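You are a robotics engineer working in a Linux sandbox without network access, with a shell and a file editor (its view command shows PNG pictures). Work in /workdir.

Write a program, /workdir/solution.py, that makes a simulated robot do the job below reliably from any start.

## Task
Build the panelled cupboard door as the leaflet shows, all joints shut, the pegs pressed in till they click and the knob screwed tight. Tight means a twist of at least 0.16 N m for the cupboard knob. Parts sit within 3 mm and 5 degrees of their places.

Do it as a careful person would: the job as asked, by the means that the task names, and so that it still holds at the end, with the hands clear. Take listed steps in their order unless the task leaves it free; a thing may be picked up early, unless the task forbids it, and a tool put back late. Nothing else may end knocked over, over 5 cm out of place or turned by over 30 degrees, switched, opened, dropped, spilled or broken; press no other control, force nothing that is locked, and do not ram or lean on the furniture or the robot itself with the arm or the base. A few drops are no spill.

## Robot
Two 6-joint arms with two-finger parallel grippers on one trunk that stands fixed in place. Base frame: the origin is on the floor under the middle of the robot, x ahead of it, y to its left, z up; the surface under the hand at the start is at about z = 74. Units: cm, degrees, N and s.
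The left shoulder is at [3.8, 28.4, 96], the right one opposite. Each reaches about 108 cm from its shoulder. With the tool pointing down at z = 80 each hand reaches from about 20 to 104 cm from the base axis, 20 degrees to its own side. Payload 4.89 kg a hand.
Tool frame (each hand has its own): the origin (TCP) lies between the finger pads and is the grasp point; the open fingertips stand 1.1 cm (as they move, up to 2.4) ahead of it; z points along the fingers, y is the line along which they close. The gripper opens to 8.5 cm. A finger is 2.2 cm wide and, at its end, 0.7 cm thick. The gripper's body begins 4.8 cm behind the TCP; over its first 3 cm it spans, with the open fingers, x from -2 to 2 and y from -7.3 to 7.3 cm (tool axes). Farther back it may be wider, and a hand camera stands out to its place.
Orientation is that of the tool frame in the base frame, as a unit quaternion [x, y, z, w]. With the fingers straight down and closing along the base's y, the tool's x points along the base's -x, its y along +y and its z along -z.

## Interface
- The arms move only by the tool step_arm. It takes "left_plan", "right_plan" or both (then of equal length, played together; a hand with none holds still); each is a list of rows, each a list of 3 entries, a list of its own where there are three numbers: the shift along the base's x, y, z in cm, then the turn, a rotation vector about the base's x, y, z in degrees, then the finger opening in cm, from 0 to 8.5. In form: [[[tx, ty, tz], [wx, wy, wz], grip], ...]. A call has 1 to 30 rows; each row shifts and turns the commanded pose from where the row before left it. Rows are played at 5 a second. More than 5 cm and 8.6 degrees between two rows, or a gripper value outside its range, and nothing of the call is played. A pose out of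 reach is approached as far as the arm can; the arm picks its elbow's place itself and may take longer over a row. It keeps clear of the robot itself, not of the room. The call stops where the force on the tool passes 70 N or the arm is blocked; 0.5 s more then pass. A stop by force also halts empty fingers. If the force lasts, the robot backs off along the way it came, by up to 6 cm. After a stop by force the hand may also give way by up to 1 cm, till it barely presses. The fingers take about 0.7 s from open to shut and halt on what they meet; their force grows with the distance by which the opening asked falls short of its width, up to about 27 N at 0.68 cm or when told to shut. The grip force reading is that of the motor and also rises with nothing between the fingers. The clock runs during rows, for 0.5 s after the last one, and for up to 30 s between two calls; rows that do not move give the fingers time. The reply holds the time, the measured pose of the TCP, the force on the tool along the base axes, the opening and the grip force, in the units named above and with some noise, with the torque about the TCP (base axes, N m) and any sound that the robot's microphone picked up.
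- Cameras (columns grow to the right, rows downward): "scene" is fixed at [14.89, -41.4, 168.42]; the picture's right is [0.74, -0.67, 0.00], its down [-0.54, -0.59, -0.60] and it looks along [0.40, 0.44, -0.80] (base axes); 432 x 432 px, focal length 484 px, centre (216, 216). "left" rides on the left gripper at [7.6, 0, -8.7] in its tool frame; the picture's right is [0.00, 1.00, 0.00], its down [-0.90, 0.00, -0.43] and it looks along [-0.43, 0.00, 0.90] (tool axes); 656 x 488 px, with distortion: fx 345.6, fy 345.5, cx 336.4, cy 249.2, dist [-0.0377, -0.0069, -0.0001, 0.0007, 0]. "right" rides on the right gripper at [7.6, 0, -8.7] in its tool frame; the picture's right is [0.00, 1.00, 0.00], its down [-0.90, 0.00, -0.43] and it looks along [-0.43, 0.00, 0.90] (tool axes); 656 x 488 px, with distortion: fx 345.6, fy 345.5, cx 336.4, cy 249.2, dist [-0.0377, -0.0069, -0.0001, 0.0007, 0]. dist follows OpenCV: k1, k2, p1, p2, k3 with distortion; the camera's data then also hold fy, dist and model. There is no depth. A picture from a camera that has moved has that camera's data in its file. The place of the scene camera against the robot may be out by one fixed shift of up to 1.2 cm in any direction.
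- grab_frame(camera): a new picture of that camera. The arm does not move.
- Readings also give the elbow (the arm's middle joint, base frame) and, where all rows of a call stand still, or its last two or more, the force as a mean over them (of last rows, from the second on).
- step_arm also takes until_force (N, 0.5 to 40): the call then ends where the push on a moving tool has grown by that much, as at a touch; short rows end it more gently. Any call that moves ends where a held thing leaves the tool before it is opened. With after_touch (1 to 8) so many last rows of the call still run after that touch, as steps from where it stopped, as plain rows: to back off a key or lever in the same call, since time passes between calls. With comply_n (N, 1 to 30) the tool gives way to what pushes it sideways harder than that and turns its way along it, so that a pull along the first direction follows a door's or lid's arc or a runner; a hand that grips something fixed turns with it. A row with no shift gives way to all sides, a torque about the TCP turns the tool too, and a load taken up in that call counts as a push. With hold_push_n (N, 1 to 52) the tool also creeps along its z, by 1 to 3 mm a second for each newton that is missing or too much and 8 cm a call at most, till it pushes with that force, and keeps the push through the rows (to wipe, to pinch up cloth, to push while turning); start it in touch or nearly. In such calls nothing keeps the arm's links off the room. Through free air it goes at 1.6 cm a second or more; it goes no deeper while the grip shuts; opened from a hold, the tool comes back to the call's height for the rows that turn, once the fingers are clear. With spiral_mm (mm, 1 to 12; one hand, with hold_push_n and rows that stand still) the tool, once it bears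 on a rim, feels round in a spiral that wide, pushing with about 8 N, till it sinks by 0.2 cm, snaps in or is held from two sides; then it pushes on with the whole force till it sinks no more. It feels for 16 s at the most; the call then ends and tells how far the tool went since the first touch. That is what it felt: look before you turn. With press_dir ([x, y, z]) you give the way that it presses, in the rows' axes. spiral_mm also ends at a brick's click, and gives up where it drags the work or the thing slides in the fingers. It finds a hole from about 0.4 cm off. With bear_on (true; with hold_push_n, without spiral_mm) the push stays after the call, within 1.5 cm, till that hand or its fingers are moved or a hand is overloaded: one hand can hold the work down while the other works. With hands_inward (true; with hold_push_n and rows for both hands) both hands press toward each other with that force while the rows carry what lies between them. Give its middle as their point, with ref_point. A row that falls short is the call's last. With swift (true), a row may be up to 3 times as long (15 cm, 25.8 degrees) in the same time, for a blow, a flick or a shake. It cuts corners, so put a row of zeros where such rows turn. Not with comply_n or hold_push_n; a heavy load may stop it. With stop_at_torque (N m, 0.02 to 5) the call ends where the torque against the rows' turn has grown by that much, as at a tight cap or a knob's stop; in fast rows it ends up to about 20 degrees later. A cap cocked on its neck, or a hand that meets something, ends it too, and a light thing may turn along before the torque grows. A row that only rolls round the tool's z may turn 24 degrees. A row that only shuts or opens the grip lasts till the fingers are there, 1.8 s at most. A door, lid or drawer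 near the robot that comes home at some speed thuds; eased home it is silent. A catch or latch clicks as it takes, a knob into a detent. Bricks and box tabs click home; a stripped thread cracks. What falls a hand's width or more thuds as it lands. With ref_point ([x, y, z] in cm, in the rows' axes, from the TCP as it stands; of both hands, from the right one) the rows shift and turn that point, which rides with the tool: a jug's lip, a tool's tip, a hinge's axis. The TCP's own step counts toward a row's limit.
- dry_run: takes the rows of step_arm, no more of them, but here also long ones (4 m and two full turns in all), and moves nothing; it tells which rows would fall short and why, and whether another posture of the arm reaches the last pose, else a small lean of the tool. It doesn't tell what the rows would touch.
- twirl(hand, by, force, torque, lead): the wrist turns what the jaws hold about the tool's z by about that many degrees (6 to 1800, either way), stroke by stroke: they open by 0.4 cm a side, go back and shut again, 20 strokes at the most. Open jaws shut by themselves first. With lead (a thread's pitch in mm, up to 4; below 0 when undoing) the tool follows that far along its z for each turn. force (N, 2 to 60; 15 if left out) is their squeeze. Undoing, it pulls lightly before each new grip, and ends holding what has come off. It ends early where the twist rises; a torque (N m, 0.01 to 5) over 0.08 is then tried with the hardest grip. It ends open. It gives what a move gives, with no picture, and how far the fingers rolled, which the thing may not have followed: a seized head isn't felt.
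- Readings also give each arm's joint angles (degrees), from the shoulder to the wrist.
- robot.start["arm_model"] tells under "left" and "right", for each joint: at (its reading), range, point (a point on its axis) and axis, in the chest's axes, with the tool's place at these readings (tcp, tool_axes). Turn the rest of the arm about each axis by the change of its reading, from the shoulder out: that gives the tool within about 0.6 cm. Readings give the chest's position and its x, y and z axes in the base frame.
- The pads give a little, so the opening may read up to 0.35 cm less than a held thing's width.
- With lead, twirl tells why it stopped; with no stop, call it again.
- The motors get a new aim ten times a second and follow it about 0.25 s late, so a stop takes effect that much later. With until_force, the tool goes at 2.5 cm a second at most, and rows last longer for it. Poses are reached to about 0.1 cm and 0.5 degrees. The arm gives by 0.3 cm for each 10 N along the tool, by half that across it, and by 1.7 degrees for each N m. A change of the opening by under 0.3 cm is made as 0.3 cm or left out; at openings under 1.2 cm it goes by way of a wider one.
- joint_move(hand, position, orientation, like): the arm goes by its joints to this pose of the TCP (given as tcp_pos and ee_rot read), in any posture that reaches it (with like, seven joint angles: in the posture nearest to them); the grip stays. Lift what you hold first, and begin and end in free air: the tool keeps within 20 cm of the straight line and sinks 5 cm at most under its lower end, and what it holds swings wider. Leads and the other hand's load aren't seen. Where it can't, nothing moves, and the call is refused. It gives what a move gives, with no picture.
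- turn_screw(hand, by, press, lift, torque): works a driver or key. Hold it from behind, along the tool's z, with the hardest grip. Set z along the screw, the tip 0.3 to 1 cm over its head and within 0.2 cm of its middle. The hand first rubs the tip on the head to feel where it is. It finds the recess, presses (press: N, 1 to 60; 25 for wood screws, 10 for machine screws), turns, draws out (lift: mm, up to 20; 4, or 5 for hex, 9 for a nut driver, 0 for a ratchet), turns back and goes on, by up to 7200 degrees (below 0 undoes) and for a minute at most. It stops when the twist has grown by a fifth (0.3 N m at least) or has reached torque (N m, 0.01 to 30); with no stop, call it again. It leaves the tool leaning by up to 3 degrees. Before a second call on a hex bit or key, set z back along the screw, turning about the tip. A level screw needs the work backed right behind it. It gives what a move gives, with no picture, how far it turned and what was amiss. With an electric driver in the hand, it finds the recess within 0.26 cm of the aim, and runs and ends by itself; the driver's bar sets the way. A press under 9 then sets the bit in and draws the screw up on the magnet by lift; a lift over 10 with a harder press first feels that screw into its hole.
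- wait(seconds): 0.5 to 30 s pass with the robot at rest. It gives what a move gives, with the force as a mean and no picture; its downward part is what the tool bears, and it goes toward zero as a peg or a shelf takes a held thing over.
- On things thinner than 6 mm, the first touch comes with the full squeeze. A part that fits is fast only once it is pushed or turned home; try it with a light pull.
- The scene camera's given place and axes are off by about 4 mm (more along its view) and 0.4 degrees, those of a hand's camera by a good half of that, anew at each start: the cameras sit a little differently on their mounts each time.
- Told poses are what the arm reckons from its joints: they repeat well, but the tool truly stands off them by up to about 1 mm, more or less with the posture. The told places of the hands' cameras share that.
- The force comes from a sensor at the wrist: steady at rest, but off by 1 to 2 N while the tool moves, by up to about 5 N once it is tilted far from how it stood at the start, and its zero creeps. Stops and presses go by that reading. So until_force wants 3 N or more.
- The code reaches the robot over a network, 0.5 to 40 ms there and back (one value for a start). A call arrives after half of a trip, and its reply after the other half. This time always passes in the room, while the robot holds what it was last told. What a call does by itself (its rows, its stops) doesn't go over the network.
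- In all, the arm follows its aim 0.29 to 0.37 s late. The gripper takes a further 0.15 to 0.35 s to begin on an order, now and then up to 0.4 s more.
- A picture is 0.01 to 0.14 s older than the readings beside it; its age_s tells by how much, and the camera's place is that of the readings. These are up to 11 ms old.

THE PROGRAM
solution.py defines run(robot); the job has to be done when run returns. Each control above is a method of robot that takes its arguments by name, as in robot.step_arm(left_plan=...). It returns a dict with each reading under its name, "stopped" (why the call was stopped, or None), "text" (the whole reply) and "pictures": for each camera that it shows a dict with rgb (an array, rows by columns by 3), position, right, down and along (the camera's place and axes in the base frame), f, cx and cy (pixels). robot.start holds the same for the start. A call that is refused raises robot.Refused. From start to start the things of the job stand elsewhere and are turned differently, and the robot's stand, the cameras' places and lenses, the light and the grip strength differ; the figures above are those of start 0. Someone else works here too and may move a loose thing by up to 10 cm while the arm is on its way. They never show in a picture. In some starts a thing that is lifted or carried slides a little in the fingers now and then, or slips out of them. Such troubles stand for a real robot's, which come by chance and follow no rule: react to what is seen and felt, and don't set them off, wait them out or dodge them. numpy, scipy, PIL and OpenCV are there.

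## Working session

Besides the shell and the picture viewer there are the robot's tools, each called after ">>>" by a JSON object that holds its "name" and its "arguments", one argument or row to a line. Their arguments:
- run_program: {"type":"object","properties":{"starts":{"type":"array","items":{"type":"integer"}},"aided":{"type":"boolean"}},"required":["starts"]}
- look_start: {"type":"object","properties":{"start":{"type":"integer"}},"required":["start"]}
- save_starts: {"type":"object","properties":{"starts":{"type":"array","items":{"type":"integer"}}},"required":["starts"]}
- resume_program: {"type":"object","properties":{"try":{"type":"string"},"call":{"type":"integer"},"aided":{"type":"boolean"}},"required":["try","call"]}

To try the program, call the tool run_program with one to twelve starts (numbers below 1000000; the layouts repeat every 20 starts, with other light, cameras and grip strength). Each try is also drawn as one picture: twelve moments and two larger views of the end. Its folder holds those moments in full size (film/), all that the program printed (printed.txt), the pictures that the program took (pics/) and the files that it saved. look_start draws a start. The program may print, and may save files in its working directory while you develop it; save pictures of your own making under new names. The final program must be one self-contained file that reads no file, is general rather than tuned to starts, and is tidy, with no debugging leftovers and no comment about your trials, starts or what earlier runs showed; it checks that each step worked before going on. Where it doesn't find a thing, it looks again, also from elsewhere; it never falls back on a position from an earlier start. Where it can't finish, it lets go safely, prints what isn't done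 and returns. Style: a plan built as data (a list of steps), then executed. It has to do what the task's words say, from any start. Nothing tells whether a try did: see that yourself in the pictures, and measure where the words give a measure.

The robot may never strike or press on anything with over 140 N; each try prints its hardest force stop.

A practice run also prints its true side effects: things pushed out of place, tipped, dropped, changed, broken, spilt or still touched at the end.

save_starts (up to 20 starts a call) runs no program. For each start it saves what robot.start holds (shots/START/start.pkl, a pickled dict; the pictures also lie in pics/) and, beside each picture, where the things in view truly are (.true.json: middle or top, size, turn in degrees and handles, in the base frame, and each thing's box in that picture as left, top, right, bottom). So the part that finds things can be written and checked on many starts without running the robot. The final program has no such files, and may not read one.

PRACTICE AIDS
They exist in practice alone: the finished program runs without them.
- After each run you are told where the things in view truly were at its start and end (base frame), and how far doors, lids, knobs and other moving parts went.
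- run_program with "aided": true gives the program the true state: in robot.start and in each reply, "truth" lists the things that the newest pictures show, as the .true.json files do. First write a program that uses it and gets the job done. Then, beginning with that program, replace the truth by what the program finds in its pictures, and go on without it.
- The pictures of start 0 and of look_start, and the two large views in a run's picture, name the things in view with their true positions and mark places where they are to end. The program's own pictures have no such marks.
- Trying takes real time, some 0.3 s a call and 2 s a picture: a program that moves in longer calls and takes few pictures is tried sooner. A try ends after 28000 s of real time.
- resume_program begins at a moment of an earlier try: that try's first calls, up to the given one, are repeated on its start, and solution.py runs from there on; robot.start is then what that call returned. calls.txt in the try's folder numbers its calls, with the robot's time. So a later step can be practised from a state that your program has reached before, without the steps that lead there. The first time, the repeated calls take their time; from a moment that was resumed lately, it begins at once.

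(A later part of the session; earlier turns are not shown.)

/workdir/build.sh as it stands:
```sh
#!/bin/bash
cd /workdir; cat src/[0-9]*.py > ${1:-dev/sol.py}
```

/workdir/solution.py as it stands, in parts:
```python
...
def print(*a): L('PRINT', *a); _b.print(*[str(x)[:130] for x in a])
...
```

```bash
cd /workdir; cat src/60_handling.py
```

```text
# ---------------------------------------------------------------- looking and handling

class Workshop(Bench):
    """Looks at the things and moves them, one arm at a time while the other rests."""

    def travel(self, arm, goal, opening=None):
        if arm is not self.active:
            self.travel(self.active, self.active.rest)
            self.active = arm
        if opening is not None:
            arm.opening = opening
        load = []
        if self.held:
            thing, grip, pose = self.held
            tool = grip.tool(pose)
            load = [np.pad((to_world(pose, rim(thing.kind)) - tool[:3]) @ rotation(tool), ((0, 0), (0, 1)))]
        for tool in self.route(arm, goal, load):
            if np.abs(wrap(tool - arm.tool)).max() > .6:
                arm.move(tool)
        if opening is not None and abs(arm.reading('opening') - opening) > .3:
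            arm.jaws(opening)
        if self.held and not arm.holds(self.held[0].kind.width):
            raise Trouble(f'the {self.held[0].name} has left the fingers')

    def view(self, arm):
        view = arm.view()
        if self.table is None:
            view.set_tint(grid(np.arange(58, 86), np.arange(-40, 41), TABLE))
            return view
        bare = grid(*(np.arange(low, high) for low, high in self.table), TABLE).reshape(-1, 3)
        bare = bare[((bare < self.leaflet.min_bound) | (bare > self.leaflet.max_bound)).any(1)]
        view.set_tint(bare[~covered(bare, view.position, self.solids())])
        return view

    def measure(self, thing, views):
        """Where the views show a thing that is near its last place; None if they do not."""
        if thing is self.knob:
            score, pose = find_knob(views, thing.pose[:2, None] + (-1.5, 1.5), [])
            return pose if score > (.28 if len(views) == 1 else .47) else None
        pose, share = fit(thing.kind, thing.pose, views, self.solids(thing))
        return pose if share > .3 else None

    def locate(self, arm, thing, views=None):
        """Updates a thing's place from a new picture, or from the given ones."""
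        views = views or [self.view(arm)]
        pose = self.measure(thing, views)
        if pose is None:
            raise Trouble(f'the {thing.name} is not seen where it lay')
        thing.place = pose
        return views[0]

    def overlook(self):
        """Pictures of the whole table, each time from other places."""
        sway = np.array([(0, 0, 0, 0, 0), (-3, 4, -2, 10, 0), (1, -4, -4, -10, 0)][self.surveys % 3])
        self.surveys += 1
        self.inspector = None
        views = []
        for arm in sorted(self.arms, key=lambda arm: arm is not self.active):
            for x, y, z, lean in ((56, 11, 114, -10), (74, 11, 112, 0), (74, 42, 112, 0), (56, 42, 114, -10)):
                self.travel(arm, np.append(sway + (x, 4 + y * arm.side, z, 0, lean), 0), 8.5)
                views.append(self.view(arm))
        return views

    def survey(self, views):
        """Measures all things in pictures of the whole table, and finds those that are not where they lay."""
        if self.site is None:
            self.find_fixtures(views)
        views = [view.without(self.leaflet.points) for view in views]
        for thing in self.things[1:]:
            if thing.place is not None and thing.base is None:
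                thing.place = self.measure(thing, views)
        for kind, height, mark in ((STILE, 2.7, brassiness), (PANEL, 2, None), (BLOCK, 2, None), (RAIL, 2.4, paleness)):
            lost = [thing for thing in self.things if thing.place is None and thing.kind.boxes == kind.boxes]
            if lost:
                self.find_parts(views, lost, height, mark)
        if self.knob.place is None:
            score, pose = find_knob(views, self.table + (1, -1), self.solids())
            if score < .4:
                raise Trouble('the knob is not found')
            self.knob.place = pose

    def find_fixtures(self, views):
        batten = find_batten(views)
        if batten is None:
            raise Trouble('the batten is not found')
        self.batten.place = fit(BATTEN, batten, views)[0]
        self.table, self.leaflet = find_table(views, batten), ConvexHull(find_leaflet(views, batten))

    def find_parts(self, views, lost, height, mark):
        """Finds parts of one shape, and tells them apart by a mark that rises from the first to the last."""
        kind = lost[-1].kind
        chart = Chart(views, self.table + (-2, 2), height)
        likeness = np.max([chart.like(thing.kind.colour) for thing in lost], 0)
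        solids, poses = self.solids(), []
        for thing in lost:
            for taken, pose in solids:
                likeness *= outside(taken, to_local(pose, chart.points)) > .5
            score, pose = chart.match(kind, likeness, prior=-1. * (chart.points[..., 0] > self.table[0, 1] - 1.5))
            pose, share = max((fit(kind, pose + (0, 0, flip), views, solids) for flip in (0, 180)),
                              key=lambda found: found[1])
            if score < .2 or share < .25:
                raise Trouble(f'the {thing.name} is not found')
            poses.append(pose)
            solids.append((kind, pose))
        if kind is BLOCK:
            poses[0][2] = self.block_yaw = self.block_yaw + wrap(poses[0][2] - self.block_yaw, 180)
        for thing, pose in zip(lost, sorted(poses, key=lambda pose: mark(views, pose)) if mark else poses):
            thing.place, thing.groove_seen = pose, False

    def unseat(self, part):
        """Notes that a part no longer sits in the door."""
        self.done.discard(part.slot.name)
        part.slot = None
        if part is self.knob_stile:
            for inner in self.built():
                inner.place, inner.base = inner.pose, None

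    def find_groove(self, rail):
        """Looks at an end rail's sides, and turns its pose so that the groove is on its +y side."""
        depths = {}
        for side, arm in itertools.product((1, -1), self.arms_near(rail)):
            tool = self.vantage(arm, rail.pose - (0, 0, 90 * side), (-3.5, 0, 7))
            if tool is None or side in depths or max(depths.values(), default=0) > .3:
                continue
            self.travel(arm, tool, 0)
            depth = groove_depth(self.locate(arm, rail), rail.pose, side, self.solids(rail))
            if depth is not None:
                depths[side] = depth
        if sum(side * (depth - .17) for side, depth in depths.items()) < 0:
            rail.place = rail.place + (0, 0, 180)
        rail.groove_seen = len(depths) == 2 or max(depths.values(), default=0) > .3

    def inspect(self, arm):
        """Looks at the door from above, with the camera's height set by the hinge stile's length, and gives the view.
        Parts that are seen off their places count as not built in."""
        tool = self.vantage(arm, compose(self.door, (-12, 0, 0)), (1.9, 0, 19))
        if tool is None:
            raise Trouble('the door cannot be looked at from above')
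        self.travel(arm, tool, 8.5)
        view = self.view(arm)
        if self.hinge.slot:
            pose, share = fit(STILE, np.append(self.hinge.pose, 0), [view], self.solids(self.hinge))
            view.position[2] -= pose[3] * (share > .3 and abs(pose[3]) < .6)
        for part in self.built():
            if part.base is None:
                self.locate(arm, part, [view])
        self.inspector = arm
        if self.knob.base and stud_is_bare(view, self.knob_stile.pose):
            self.knob.kind, self.knob.base, self.knob.place = KNOB, None, None
            self.done -= {'knob set', 'knob tight'}
            raise Trouble('the knob is not on its stud')
        for part in self.built():
            if (abs(self.lag(part, part.slot)) > (.3, .6, 4)).any():
                self.unseat(part)
        if self.built() == [self.hinge] and (abs(relative(self.site, self.door)) > (.5, 3, 2)).any():
            self.unseat(self.hinge)
        return view

    def point_at(self, pose, level):
        """Brings the shut fingers over a place at some level. Gives the arm and the tool pose at that level."""
        spot = Thing('spot', replace(PEG, boxes=((0, 0, 0, 0),), floors=(level,)))
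        choice = self.choose_grip(spot, pose, [(0, pose)])
        if choice is None:
            raise Trouble('no fingertips reach the place that is to be pressed')
        arm, tool = choice[0].arm, choice[0].tool(choice[1])
        self.travel(arm, raised(tool, 3), 0)
        arm.move(raised(tool, 2), .1)
        return arm, tool

    def approach(self, thing, grip, pose):
        """Hovers over a thing and looks at it anew, unless it has fallen and was just examined. The poses are the
        thing's own or, where it is symmetric, alike."""
        turned = relative(thing.pose, pose)
        self.travel(grip.arm, grip.tool(pose, HOVER), 8.5)
        if not thing.kind.tilt and (thing.base or thing) in self.things:
            self.locate(grip.arm, thing.base or thing)
        return compose(thing.pose, turned)

    def grasp(self, thing, grip, pose):
        """From above a thing, comes down round it and closes the fingers."""
        arm = grip.arm
        arm.opening = grip.opening
        arm.move(grip.tool(pose, HOVER - 1.5), .08)
        if arm.touch(grip.tool(pose), 6) and arm.tool[2] - grip.tool(pose)[2] > .3:
            raise Trouble(f'the fingers met something on their way down to the {thing.name}')
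        self.held = thing, grip, None
        arm.jaws(0)
        if not arm.holds(thing.kind.width):
            raise Trouble(f'the fingers shut to {arm.reading("opening")} cm, which is not the {thing.name}')

    def lift(self, thing, grip, pose):
        pose = self.approach(thing, grip, pose)
        self.grasp(thing, grip, pose)
        self.held = thing, grip, pose
        grip.arm.move(raised(grip.tool(pose), HOVER))

    def lower(self, grip, pose):
        """Lowers the held thing at a pose till it rests. Gives how far above its level that is."""
        tool = grip.tool(pose)
        self.travel(grip.arm, raised(tool, HOVER))
        grip.arm.touch(raised(tool, 1), 5)
        for force in (4, 12):
            grip.arm.touch(raised(tool, -.8), force, .2)
            if grip.arm.tool[2] - tool[2] < 1:
                break
        return grip.arm.tool[2] - tool[2]

    def let_go(self):
        (thing, grip, _), self.held = self.held, None
        grip.arm.jaws(max(grip.arm.reading('opening'), thing.kind.width + RELEASE))
        grip.arm.move(raised(grip.arm.tool, HOVER))

    def carry(self, thing, grip, start, goal):
        if thing in self.things and thing is not self.knob:
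            self.underway = thing
        self.lift(thing, grip, start)
        if self.lower(grip, goal) > 1:
            raise Trouble(f'something lies where the {thing.name} was to be set down')
        thing.place = goal
        self.let_go()
        self.locate(grip.arm, thing)
        self.underway = None

    def park(self, thing, onward=None, **limits):
        """Moves a thing off the door's ground; with an onward pose, to where one grip can take it on to that."""
        if thing is self.knob:
            self.right_knob()
        spots = self.free_spots(thing, thing.pose if onward is None else onward)
        if onward is not None:
            handy = (spot for spot in spots if self.choose_grip(thing, spot[1], [(0, onward)], **limits))
            spots = list(itertools.islice(handy, 16))
        choice = self.choose_grip(thing, thing.pose, spots)
        if choice is None:
            raise Trouble(f'there is no way to move the {thing.name} aside')
        self.carry(thing, *choice)

    def way_to(self, thing, goal, **limits):
        """A grip that takes a thing to the goal, if need be after moving it or its nearest neighbour."""
        if not self.choose_grip(thing, thing.pose, [(0, thing.pose)]):
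            others = [other for other in self.loose() if other is not thing]
            if others:
                self.park(min(others, key=lambda other: spacing(thing, other.kind, other.pose)))
        if not self.choose_grip(thing, thing.pose, [(0, goal)], **limits):
            self.park(thing, goal, **limits)
        choice = self.choose_grip(thing, thing.pose, [(0, goal)], **limits)
        if choice is None:
            raise Trouble(f'no grip takes the {thing.name} to its place')
        return choice

    def tip(self, thing, *kinds):
        """Sets a fallen thing down on a free and handy spot, as the first of the kinds that one grip can make of it.
        Tells whether there was such a grip."""
        spots = [(np.linalg.norm((spot - thing.pose)[:2]) / 8, spot * (1, 1, 0))
                 for near in corners((50, 65), (-40, -25, 25, 40), (0,))
                 for _, spot in self.free_spots(thing, near)[:1]]
        for after in kinds:
            if choice := self.choose_grip(thing, thing.pose, spots, after):
                grip, start, goal = choice
                self.lift(thing, grip, start)
                self.lower(grip.leaving(after), goal)
                thing.kind, thing.place = after, goal
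                self.let_go()
                return True
        return False

    def retrieve(self, views):
        """If the part that was underway has fallen onto others or its edge, lays it flat. Tells whether it had."""
        part, views = self.underway, [view.without(self.leaflet.points) for view in views]
        share, kind, pose = find_fallen(views, part.kind, self.table + ((-2, -1), (-2, 2)), self.solids(part))
        if share < .45:
            return False
        if kind is part.kind and to_world(pose, rim(kind))[:, 2].max() < TABLE + .6:
            self.underway = None
            return False
        part.place = None
        if kind is part.kind:
            self.park(Thing(part.name, replace(kind, floors=kind.floors[-1:]), pose))
        else:
            self.topple(Thing(part.name, kind, self.top_side(pose)), self.free_spots(part, pose))
        return True

    def top_side(self, pose):
        """Looks at a side of a part on its edge, and gives its pose so turned that any peg holes face +y."""
        for side, arm in itertools.product((pose, compose(pose, (0, 0, 180))), self.arms):
            if (tool := self.vantage(arm, side[:3] - (0, 0, 90), (-6, 0, 11))) is not None:
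                self.travel(arm, tool, 8.5)
                return side if hole_shows(self.view(arm), side) else compose(side, (0, 0, 180))
        raise Trouble('the part on its edge cannot be looked at from the side')

    def topple(self, thing, spots):
        """Leans a part that stands on its edge so far over one of the spots that it comes down on it, top up."""
        offset = (0, thing.kind.middle[2] - TABLE + .9, 0)
        goals = [(cost, np.array([*compose(spot, offset), 1.05, *(50 * turn(spot[2])[:2, 0])])) for cost, spot in spots]
        choice = self.choose_grip(thing, thing.pose, goals)
        if choice is None:
            raise Trouble(f'there is no way to lay the {thing.name} flat')
        grip, start, goal = choice
        self.lift(thing, grip, start)
        self.lower(grip, goal)
        grip.arm.jaws(thing.kind.width + RELEASE)
        grip.arm.move(grip.tool(goal, 3))
        self.let_go()

    def look_down(self, thing):
        """A picture from straight above a thing."""
        for height, yaw, arm in itertools.product((8, 14), (0, 45, -45, 90, -90, 135, -135), self.arms_near(thing)):
            tool = self.vantage(arm, np.append(thing.pose[:2], yaw), (7, 0, height))
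            if tool is not None:
                self.travel(arm, tool, 8.5)
                return self.view(arm)
        raise Trouble(f'the {thing.name} cannot be looked at from above')

    def right_knob(self):
        """Looks how the knob rests, and turns it over till it stands on its foot."""
        knob = self.knob
        for _ in range(6):
            kind, score, pose = knob_attitude(self.look_down(knob), knob.pose)
            if score < .3:
                raise Trouble('the knob is not seen where it lay')
            knob.kind, knob.place = kind, pose
            if kind is KNOB:
                return
            if not self.tip(knob, KNOB if kind is LYING_KNOB else replace(LYING_KNOB, symmetry=ROUND), kind):
                break
        raise Trouble('the knob does not stand up')

    def examine(self, peg, reach):
        """Looks from three sides whether a peg is within reach of its place, and notes where and how it rests."""
        near, views = peg.pose[:2], []
        for yaw in (-80, 0, 80):
            for arm in self.arms_near(peg):
                if (tool := self.vantage(arm, np.append(near, yaw), (0, 0, 9))) is not None:
                    self.travel(arm, tool, 8.5)
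                    views.append(self.view(arm))
                    break
        if len(views) > 1:
            belief, tilt, level, pose = fit_peg(views, near[:, None] + (-reach, reach), self.solids(*self.pegs))
            others = [other.pose for other in self.pegs if other is not peg and other.place is not None]
            if belief > .66 and all(np.linalg.norm((pose - other)[:2]) > .8 for other in others):
                if tilt or peg.base is None or np.linalg.norm(pose[:2] - near) > .4:
                    peg.kind, peg.base, peg.place = peg_kind(tilt, level), None, pose
                return True
        peg.base = peg.place = None
        return False

    def find_pegs(self, views):
        """Looks whether the loose pegs are where they were, and searches the likeliest places for the others."""
        for peg in self.pegs:
            if peg.place is not None and peg.kind is not PRESSED_PEG:
                self.examine(peg, .4 if peg.base else 1.5)
        known = [peg.pose for peg in self.pegs if peg.place is not None]
        places = itertools.islice(likely_pegs(views, self.table, self.solids(*self.pegs), known), 30)
        for peg in self.pegs:
            while peg.place is None and (place := next(places, None)) is not None:
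                peg.place = place
                self.examine(peg, 1.5)

    def right_peg(self, peg):
        """Stands a fallen peg on its tip, if a hand can get at it."""
        for _ in range(4):
            fallen = peg.place is not None and peg.kind.tilt
            if not (fallen and (self.tip(peg, STANDING_PEG, LYING_PEG) or self.take_endwise(peg))):
                return
            if not self.examine(peg, 2.5):
                raise Trouble('the peg is not seen where it was set down')

    def take_endwise(self, peg):
        """Moves a peg that lies on the table close along a side, holding it by its ends. Tells whether it can."""
        kind, place = peg.kind, peg.place
        for angle, endwise in ENDWISE_PEGS.items():
            peg.kind, peg.place = endwise, place + (0, 0, angle)
            if kind.boxes == LYING_PEG.boxes and self.tip(peg, endwise):
                return True
        peg.kind, peg.place = kind, place
        return False

    def secure(self):
        """Puts back what is still held, or else sets it down on the spot; then lets go and lifts the hand."""
        arm = self.active
        if self.held:
            thing, grip, pose = self.held
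            if pose is not None and arm.holds(thing.kind.width):
                try:
                    arm.rise()
                    self.lower(grip, pose)
                except Trouble:
                    arm.touch(raised(arm.tool, TABLE - arm.tool[2]), 5)
            self.let_go()
        arm.rise()

    def take_stock(self):
        """After a trouble, frees the hand and looks where everything now is."""
        self.secure()
        views = self.overlook()
        if self.underway and self.retrieve(views):
            views = self.overlook()
        places = [thing.place for thing in self.things]
        try:
            self.survey(views)
        except Trouble:
            for thing, place in zip(self.things, places):
                thing.place = place
            raise
        if self.hinge.slot:
            self.inspect(self.active)
        if self.knob_stile.slot:
            self.find_pegs(views)
```

```bash
cd /workdir; cat src/70_steps.py src/80_run.py
```

```text
# ---------------------------------------------------------------- the steps

def look_around(shop):
    for arm in shop.arms:
        shop.travel(arm, arm.rest)
    shop.survey(shop.overlook())


def true_camera(shop, index):
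    """Measures how a hand's camera sits, by looking at resting parts with the wrist turned all round."""
    arm = shop.arms[index]
    parts = [thing for thing in shop.loose() if thing is not shop.knob]
    for part in sorted(parts, key=lambda part: np.linalg.norm(part.pose[:2] - (60, 30 * arm.side))):
        x, y, _ = part.pose
        heading = -Posture(arm.side, np.array([x, y, 90, 0, 0, 0])).roll
        tools = [np.array([x, y + aside, TABLE + height, heading + roll, 0, 0]) for height, aside, rolls in
                 ((18, 3, (45, 135)), (9.5, 0, (135, 45, -45, -135)), (18, -3, (-135, -45))) for roll in rolls]
        if all(shop.room(arm, tool, 8.5, shop.solids()) > 2 for tool in tools):
            break
    else:
        raise Trouble(f'the {arm.name} hand has no room to turn above any part')
    views = []
    for tool in tools:
        shop.travel(arm, tool, 8.5)
        views.append(shop.view(arm))
    near = [(thing.kind, thing.pose) for thing in parts if np.linalg.norm(thing.pose[:2] - (x, y)) < 22]
    mount = calibrate(views, near)
    if mount is None:
        raise Trouble(f'the views of the {arm.name} camera do not agree')
    arm.mount = mount


def lay_out(shop):
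    shop.survey(shop.overlook())
    shop.choose_site()


def in_lane(shop, part, slot):
    behind, aside, yaw = shop.lag(part, slot)
    return -slot.lane - 3 < behind < .5 and abs(aside) < (5 if part is shop.hinge else 1) and abs(yaw) < 10


def join(shop, slot):
    """Brings a part to the start of its lane, slides it home and looks whether it sits."""
    start = compose(shop.door, np.add(slot.place, (-slot.lane, 0, 0)))
    part = min((thing for thing in shop.loose() if thing.name == slot.part),
               key=lambda thing: (not in_lane(shop, thing, slot), np.linalg.norm((thing.pose - start)[:2])))
    for thing in shop.in_the_way(slot, part):
        shop.park(thing)
    for _ in range(3):
        if part.kind is RAIL and not part.groove_seen:
            shop.find_groove(part)
        if in_lane(shop, part, slot):
            break
        shop.carry(part, *shop.way_to(part, start))
    else:
        raise Trouble(f'the {part.name} does not lie in its lane')
    if part.kind in (PANEL, STILE):
        straighten_rails(shop)
    slide(shop, part, slot)
    if part is shop.knob_stile:
        for inner in shop.built():
            if inner.kind is not STILE:
                inner.base, inner.place = shop.hinge, relative(SLOTS[0].place, np.array(inner.slot.place))
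    shop.inspect(shop.active)
    if part.slot is None:
        raise Trouble(f'the {part.name} is not seen sitting in its place')


def straighten_rails(shop):
    """Slides those rails home again whose free ends have swung aside, into the way of a panel or the knob stile."""
    for rail in shop.built():
        _, aside, yaw = shop.lag(rail, rail.slot)
        if rail.kind.boxes == RAIL.boxes and abs(aside - RAIL.half[0] * np.radians(yaw)) > .24:
            slide(shop, rail, rail.slot)


def slide(shop, part, slot):
    """Holds a part on the table and pushes it along its lane till it stops; feels sideways if it stops short."""
    part.place = part.pose - (0, 0, wrap(part.pose[2] - shop.door[2] - slot.place[2]) - shop.lag(part, slot)[2])
    choice = shop.choose_grip(part, part.pose, [(0, compose(shop.door, slot.place))], symmetry=360)
    if choice is None:
        raise Trouble(f'no grip slides the {part.name} home')
    grip, arm = choice[0], choice[0].arm
    if shop.hinge.slot and arm is not shop.inspector:
        shop.inspect(arm)
    shop.grasp(part, grip, shop.approach(part, grip, part.pose))
    start, shop.underway = shop.lag(part, slot)[0], None

    def tool(behind, aside=0):
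        return grip.tool(compose(shop.door, np.add(slot.place, (behind, aside, 0))))

    arm.touch(tool(start), 12, .3)
    short = -start
    for aside in (0, .15, -.15, .3, -.3):
        arm.touch(tool(max(start, -short - 1.2), aside), 12, .4)
        if not arm.touch(tool(max(start, -1), aside), 15, .4):
            arm.touch(tool(2, aside), 20 if part is shop.knob_stile else 12, .15)
        short = (tool(0) - arm.tool)[:3] @ turn(shop.door[2])[:, 0]
        if short < .3:
            part.place, part.slot = compose(shop.door, slot.place), slot
            shop.let_go()
            return
    arm.touch(tool(-slot.lane), 20, .4)
    part.place = compose(shop.door, np.add(slot.place, (-slot.lane, 0, 0)))
    raise Trouble(f'the {part.name} stops {short:.1f} cm short of its place')


def square_door(shop):
    """Presses the knob stile toward the batten and shifts it sideways till the joints are shut and square."""
    stile, ahead, left = shop.knob_stile, *turn(shop.site[2]).T[:2]
    for tolerance in (1, 1, 1.3, 1.6, None):
        shop.inspect(shop.active)
        if stile.slot is None:
            raise Trouble('the knob stile is not seen sitting in its place')
        off = shop.lag(stile, stile.slot)
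        if (abs(off) < np.multiply((.1, .1, .3), tolerance or 2)).all():
            return
        choice = tolerance and shop.choose_grip(stile, stile.pose, [(0, stile.pose)])
        if not choice:
            raise Trouble(f'the knob stile stays {np.hypot(*off[:2]):.1f} cm and {abs(off[2]):.1f} degrees off')
        grip, arm = choice[0], choice[0].arm
        shop.travel(arm, grip.tool(stile.pose, HOVER), grip.opening)
        shop.grasp(stile, grip, stile.pose)
        flush = grip.tool((*stile.pose[:2], shop.site[2] - 90))
        arm.touch(flush, 12, .2)
        arm.touch(flush + (*(2 * ahead), 0, 0, 0), 15, .15)
        sideways = [(-off[1] / 5 * left, (0, 0, 0))] * 5
        arm.play([STILL] * 5 + sideways + [STILL] * 3, hold_push_n=15, press_dir=list(ahead))
        shop.let_go()


def search_pattern(step, along, across):
    """Points of a honeycomb within an ellipse, from the middle outward."""
    points = [((i + j % 2 / 2) * step, j * step * .87) for i in range(-9, 10) for j in range(-9, 10)]
    reach = {(x, y): np.hypot(x / along, y / across) for x, y in points}
    return [point for point in sorted(points, key=reach.get) if reach[point] <= 1]


def peg_joint(shop, stile_name, along):
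    """Sets a peg into a hole of a stile, unless a dropped one has fallen into it, and presses it in."""
    stile = next(thing for thing in shop.built() if thing.name == stile_name)
    spot = np.array([along, .7, 0])
    hole = compose(stile.pose, spot)
    for peg in shop.pegs:
        if peg.place is not None and not peg.kind.tilt and np.linalg.norm((peg.pose - hole)[:2]) < .5:
            peg.base = peg.place = None
    if not (any(peg.place is None for peg in shop.pegs) and press_peg(shop, stile, spot)):
        set_peg(shop, stile, spot)
        if not press_peg(shop, stile, spot):
            raise Trouble('no peg is felt standing in the hole')
    peg = next(peg for peg in shop.pegs if peg.place is None)
    peg.kind, peg.base, peg.place = PRESSED_PEG, stile, spot


def set_peg(shop, stile, spot):
    """Takes a peg, a dropped one first, and feels it into a hole. Its place counts as unknown till it is pressed."""
    for peg in shop.pegs:
        shop.right_peg(peg)
    hole = compose(stile.pose, spot)
    spare = [peg for peg in shop.pegs if peg.place is not None and peg.base not in shop.built() and not peg.kind.tilt]
    for peg in sorted(spare, key=lambda peg: (peg.base is shop.block, np.linalg.norm((peg.pose - hole)[:2]))):
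        if choice := shop.choose_grip(peg, peg.pose, [(0, hole)], PEG):
            break
    else:
        raise Trouble('no peg can be brought to the hole')
    grip, start, goal = choice
    arm, put, turned = grip.arm, grip.leaving(PEG), spot + relative(hole, goal)
    shop.lift(peg, grip, start)
    shop.travel(arm, put.tool(goal, HOVER))
    if (seen := shop.measure(stile, [shop.view(arm)])) is not None:
        stile.place = seen
    for offset in search_pattern(.3, .95, .55):
        tool = put.tool(compose(compose(stile.pose, turned), (*offset, 0)))
        arm.move(raised(tool, 3), .08)
        arm.touch(raised(tool, -.7), 6, .3)
        if arm.tool[2] - tool[2] < .6:
            break
        arm.move(raised(arm.tool, tool[2] + 3 - arm.tool[2]))
    else:
        raise Trouble('the peg does not go into the hole')
    peg.base = peg.place = None
    shop.let_go()


def press_peg(shop, stile, spot):
    """Feels with the shut fingers whether a peg stands in a hole, and if so presses it till it clicks."""
    arm, tool = shop.point_at(compose(stile.pose, spot), 4.75)

    def clicked():
        return sum(arm.clicks for arm in shop.arms) > sum(peg.kind is PRESSED_PEG for peg in shop.pegs)

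    if felt := arm.touch(raised(tool, -.8), 5, .3):
        arm.touch(raised(tool, -3.5), 25, .2)
        if not clicked():
            arm.play([STILL] * 25, hold_push_n=52, press_dir=[0, 0, -1])
        if not clicked():
            raise Trouble('the peg does not click')
    arm.move(raised(tool, 3))
    return felt


def seat_knob(shop):
    """Feels the knob onto the stud and gives it its first half turn."""
    knob, stile = shop.knob, shop.knob_stile
    shop.right_knob()
    grip, start, goal = shop.way_to(knob, compose(stile.pose, (*STUD[:2], 0)), after=SEATED_KNOB, lean=0)
    arm = grip.arm
    shop.lift(knob, grip, start)
    yaw = goal[2] - Posture(arm.side, grip.tool(goal)).roll

    def tool(spot, offset, height):
        return grip.tool(compose((*compose(stile.pose, (*spot, 0))[:2], yaw), (*offset, 0)), height)

    def feel(spot, offset, level):
        """The height at which the knob's foot comes to rest, by the tool."""
        arm.move(tool(spot, offset, level + .7), .04)
        arm.touch(tool(spot, offset, level - 1.2), 4, .1)
        height = arm.tool[2] - tool(spot, offset, 0)[2]
        arm.move(raised(arm.tool, level + .7 - height))
        return height

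    shop.travel(arm, tool(STUD[:2], (0, 0), HOVER + 1))
    shop.locate(arm, stile)
    top = feel(STUD[:2] + (-2.2, 0), (0, 0), THICK + .3) + STUD[2] - THICK
    arm.move(raised(arm.tool, 1.5))
    for offset in search_pattern(.11, .75, .4):
        arm.move(tool(STUD[:2], offset, top + .4), .04)
        arm.touch(tool(STUD[:2], offset, top - 1.5), 4, .1)
        sunk = tool(STUD[:2], offset, top)[2] - arm.tool[2]
        if .25 < sunk < .8:
            break
        arm.move(raised(arm.tool, sunk + .4))
    else:
        raise Trouble('the knob does not go onto the stud')
    arm.play([((0, 0, 0), (0, 0, -8))] * 18, hold_push_n=5)
    knob.kind, knob.base, knob.place = SEATED_KNOB, stile, np.array([*STUD[:2], 0])
    shop.held = knob, grip, None


def screw_knob(shop):
    """Turns the knob till the twist rises."""
    if not shop.held:
        choice = shop.choose_grip(shop.knob, shop.knob.pose, [(0, shop.knob.pose)])
        if choice is None:
            raise Trouble('no hand can take the knob on its stud')
        grip, pose, _ = choice
        shop.travel(grip.arm, grip.tool(pose, HOVER), grip.opening)
        shop.grasp(shop.knob, grip, pose)
    arm = shop.active
    centre = arm.tool[:2]
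    for _ in range(12):
        stopped = arm.call('twirl', hand=arm.name, by=360, force=20, torque=.25, lead=1)
        if stopped and 'torque asked' in stopped:
            shop.let_go()
            return
        if stopped:
            raise Trouble(stopped)
        arm.move(np.array([*centre, *arm.tool[2:4], 0, 0]), .1)
    raise Trouble('the knob does not come tight')


def centre_panels(shop):
    """Draws the panels sideways in their grooves, with the fingertips, till both lie midway between their rails."""
    for tolerance in (.15, .15, .15, .2, .2, None):
        view, offs = shop.inspect(shop.active), {}
        for panel in (part for part in shop.built() if part.kind is PANEL):
            seen, share = fit(FIELD, panel.pose, [view], span=.5)
            if share < .3:
                raise Trouble(f'the {panel.slot.name} is not seen sitting in its place')
            offs[panel] = relative(panel.pose, seen)[1]
        panel = max(offs, key=lambda panel: abs(offs[panel]))
        if abs(offs[panel]) < (tolerance or .25):
            return
        if tolerance is None:
            raise Trouble(f'the {panel.slot.name} stays {abs(offs[panel]):.2f} cm off')
        arm, tool = shop.point_at(panel.pose, THICK + .2)
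        arm.touch(raised(tool, -1), 4, .2)
        draw = offs[panel] + np.copysign(GIVE, offs[panel])
        sideways = [(-draw / 5 * turn(panel.pose[2])[:, 1], (0, 0, 0))] * 5
        arm.play([STILL] * 5 + sideways + [STILL] * 3, hold_push_n=5)
        arm.move(raised(arm.tool, 3))


# ---------------------------------------------------------------- the plan

@dataclass(frozen=True)
class Step:
    name: str
    action: callable
    arguments: tuple = ()


PEG_HOLES = [(stile, where, along * way) for stile, way in (('hinge stile', 1), ('knob stile', -1))
             for where, along in (('left', 12.5), ('middle', 0), ('right', -12.5))]

PLAN = [Step('first look', look_around),
        *(Step(f'{name} camera', true_camera, (index,)) for index, name in enumerate(SIDE)),
        Step('site of the door', lay_out),
        *(Step(slot.name, join, (slot,)) for slot in SLOTS),
        Step('joints shut', square_door),
        *(Step(f'{where} peg of the {stile}', peg_joint, (stile, along)) for stile, where, along in PEG_HOLES),
        Step('knob set', seat_knob),
        Step('knob tight', screw_knob),
        Step('door square', square_door),
        Step('panels centred', centre_panels)]

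ATTEMPTS = 6


def run(robot):
    shop = Workshop(robot)
    attempts = {step.name: 0 for step in PLAN}
    troubled = False
    while (left := [step for step in PLAN if step.name not in shop.done]) and attempts[left[0].name] < ATTEMPTS:
        step = left[0]
        try:
            if troubled:
                shop.take_stock()
                troubled = False
            else:
                step.action(shop, *step.arguments)
                shop.done.add(step.name)
                attempts[step.name] += 1
        except Exception as trouble:
            print(f'{step.name}: {trouble}')
            attempts[step.name] += 1
            troubled = True
    try:
        shop.secure()
        shop.travel(shop.active, shop.active.rest)
    except Trouble as trouble:
        print(f'standing clear: {trouble}')
    print('Not done: ' + ', '.join(step.name for step in left) if left else 'The door is built.')
```

```bash
cd /workdir; ./build.sh solution.py; cp solution.py dev/final_064.py; rm -rf dev/src_064; cp -r src dev/src_064; md5sum solution.py; wc solution.py; awk 'length>120' solution.py | wc -l; grep -n -i -E "truth|logger|open\(|pickle|imwrite|trial|start [0-9]" solution.py; python3 - <<'E'
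import ast,re,collections
s=open('/workdir/solution.py').read(); t=ast.parse(s)
words=collections.Counter(re.findall(r'[A-Za-z_]\w*',s))
names=set()
for n in ast.walk(t):
    if isinstance(n,(ast.FunctionDef,ast.ClassDef)): names.add(n.name)
    if isinstance(n,ast.Name) and isinstance(n.ctx,ast.Store): names.add(n.id)
    if isinstance(n,ast.Attribute) and isinstance(n.ctx,ast.Store): names.add(n.attr)
    if isinstance(n,ast.alias): names.add((n.asname or n.name).split('.')[-1])
print([n for n in names if words[n]<2])
E
python3 -c "import solution; print([s.name for s in solution.PLAN])"; rm -rf __pycache__
```

```text
4f8579832c3c12139cd7932bf48d524a  solution.py
 1800 11000 87527 solution.py
0
[]
['first look', 'left camera', 'right camera', 'site of the door', 'hinge stile', 'left rail', 'right rail', 'middle rail', 'left panel', 'right panel', 'knob stile', 'joints shut', 'left peg of the hinge stile', 'middle peg of the hinge stile', 'right peg of the hinge stile', 'left peg of the knob stile', 'middle peg of the knob stile', 'right peg of the knob stile', 'knob set', 'knob tight', 'door square', 'panels centred']
```

```bash
cd /workdir; wc src/*; grep -c "^def run" solution.py
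```

```text
  181  1046  7024 src/10_model.py
   85   549  4530 src/20_view.py
   87   611  4625 src/30_find.py
  356  2591 19119 src/35_fit.py
  129   716  6059 src/40_arm.py
  217  1427 11327 src/50_bench.py
  409  2320 20185 src/60_handling.py
  284  1550 12816 src/70_steps.py
   52   190  1842 src/80_run.py
 1800 11000 87527 total
1
```

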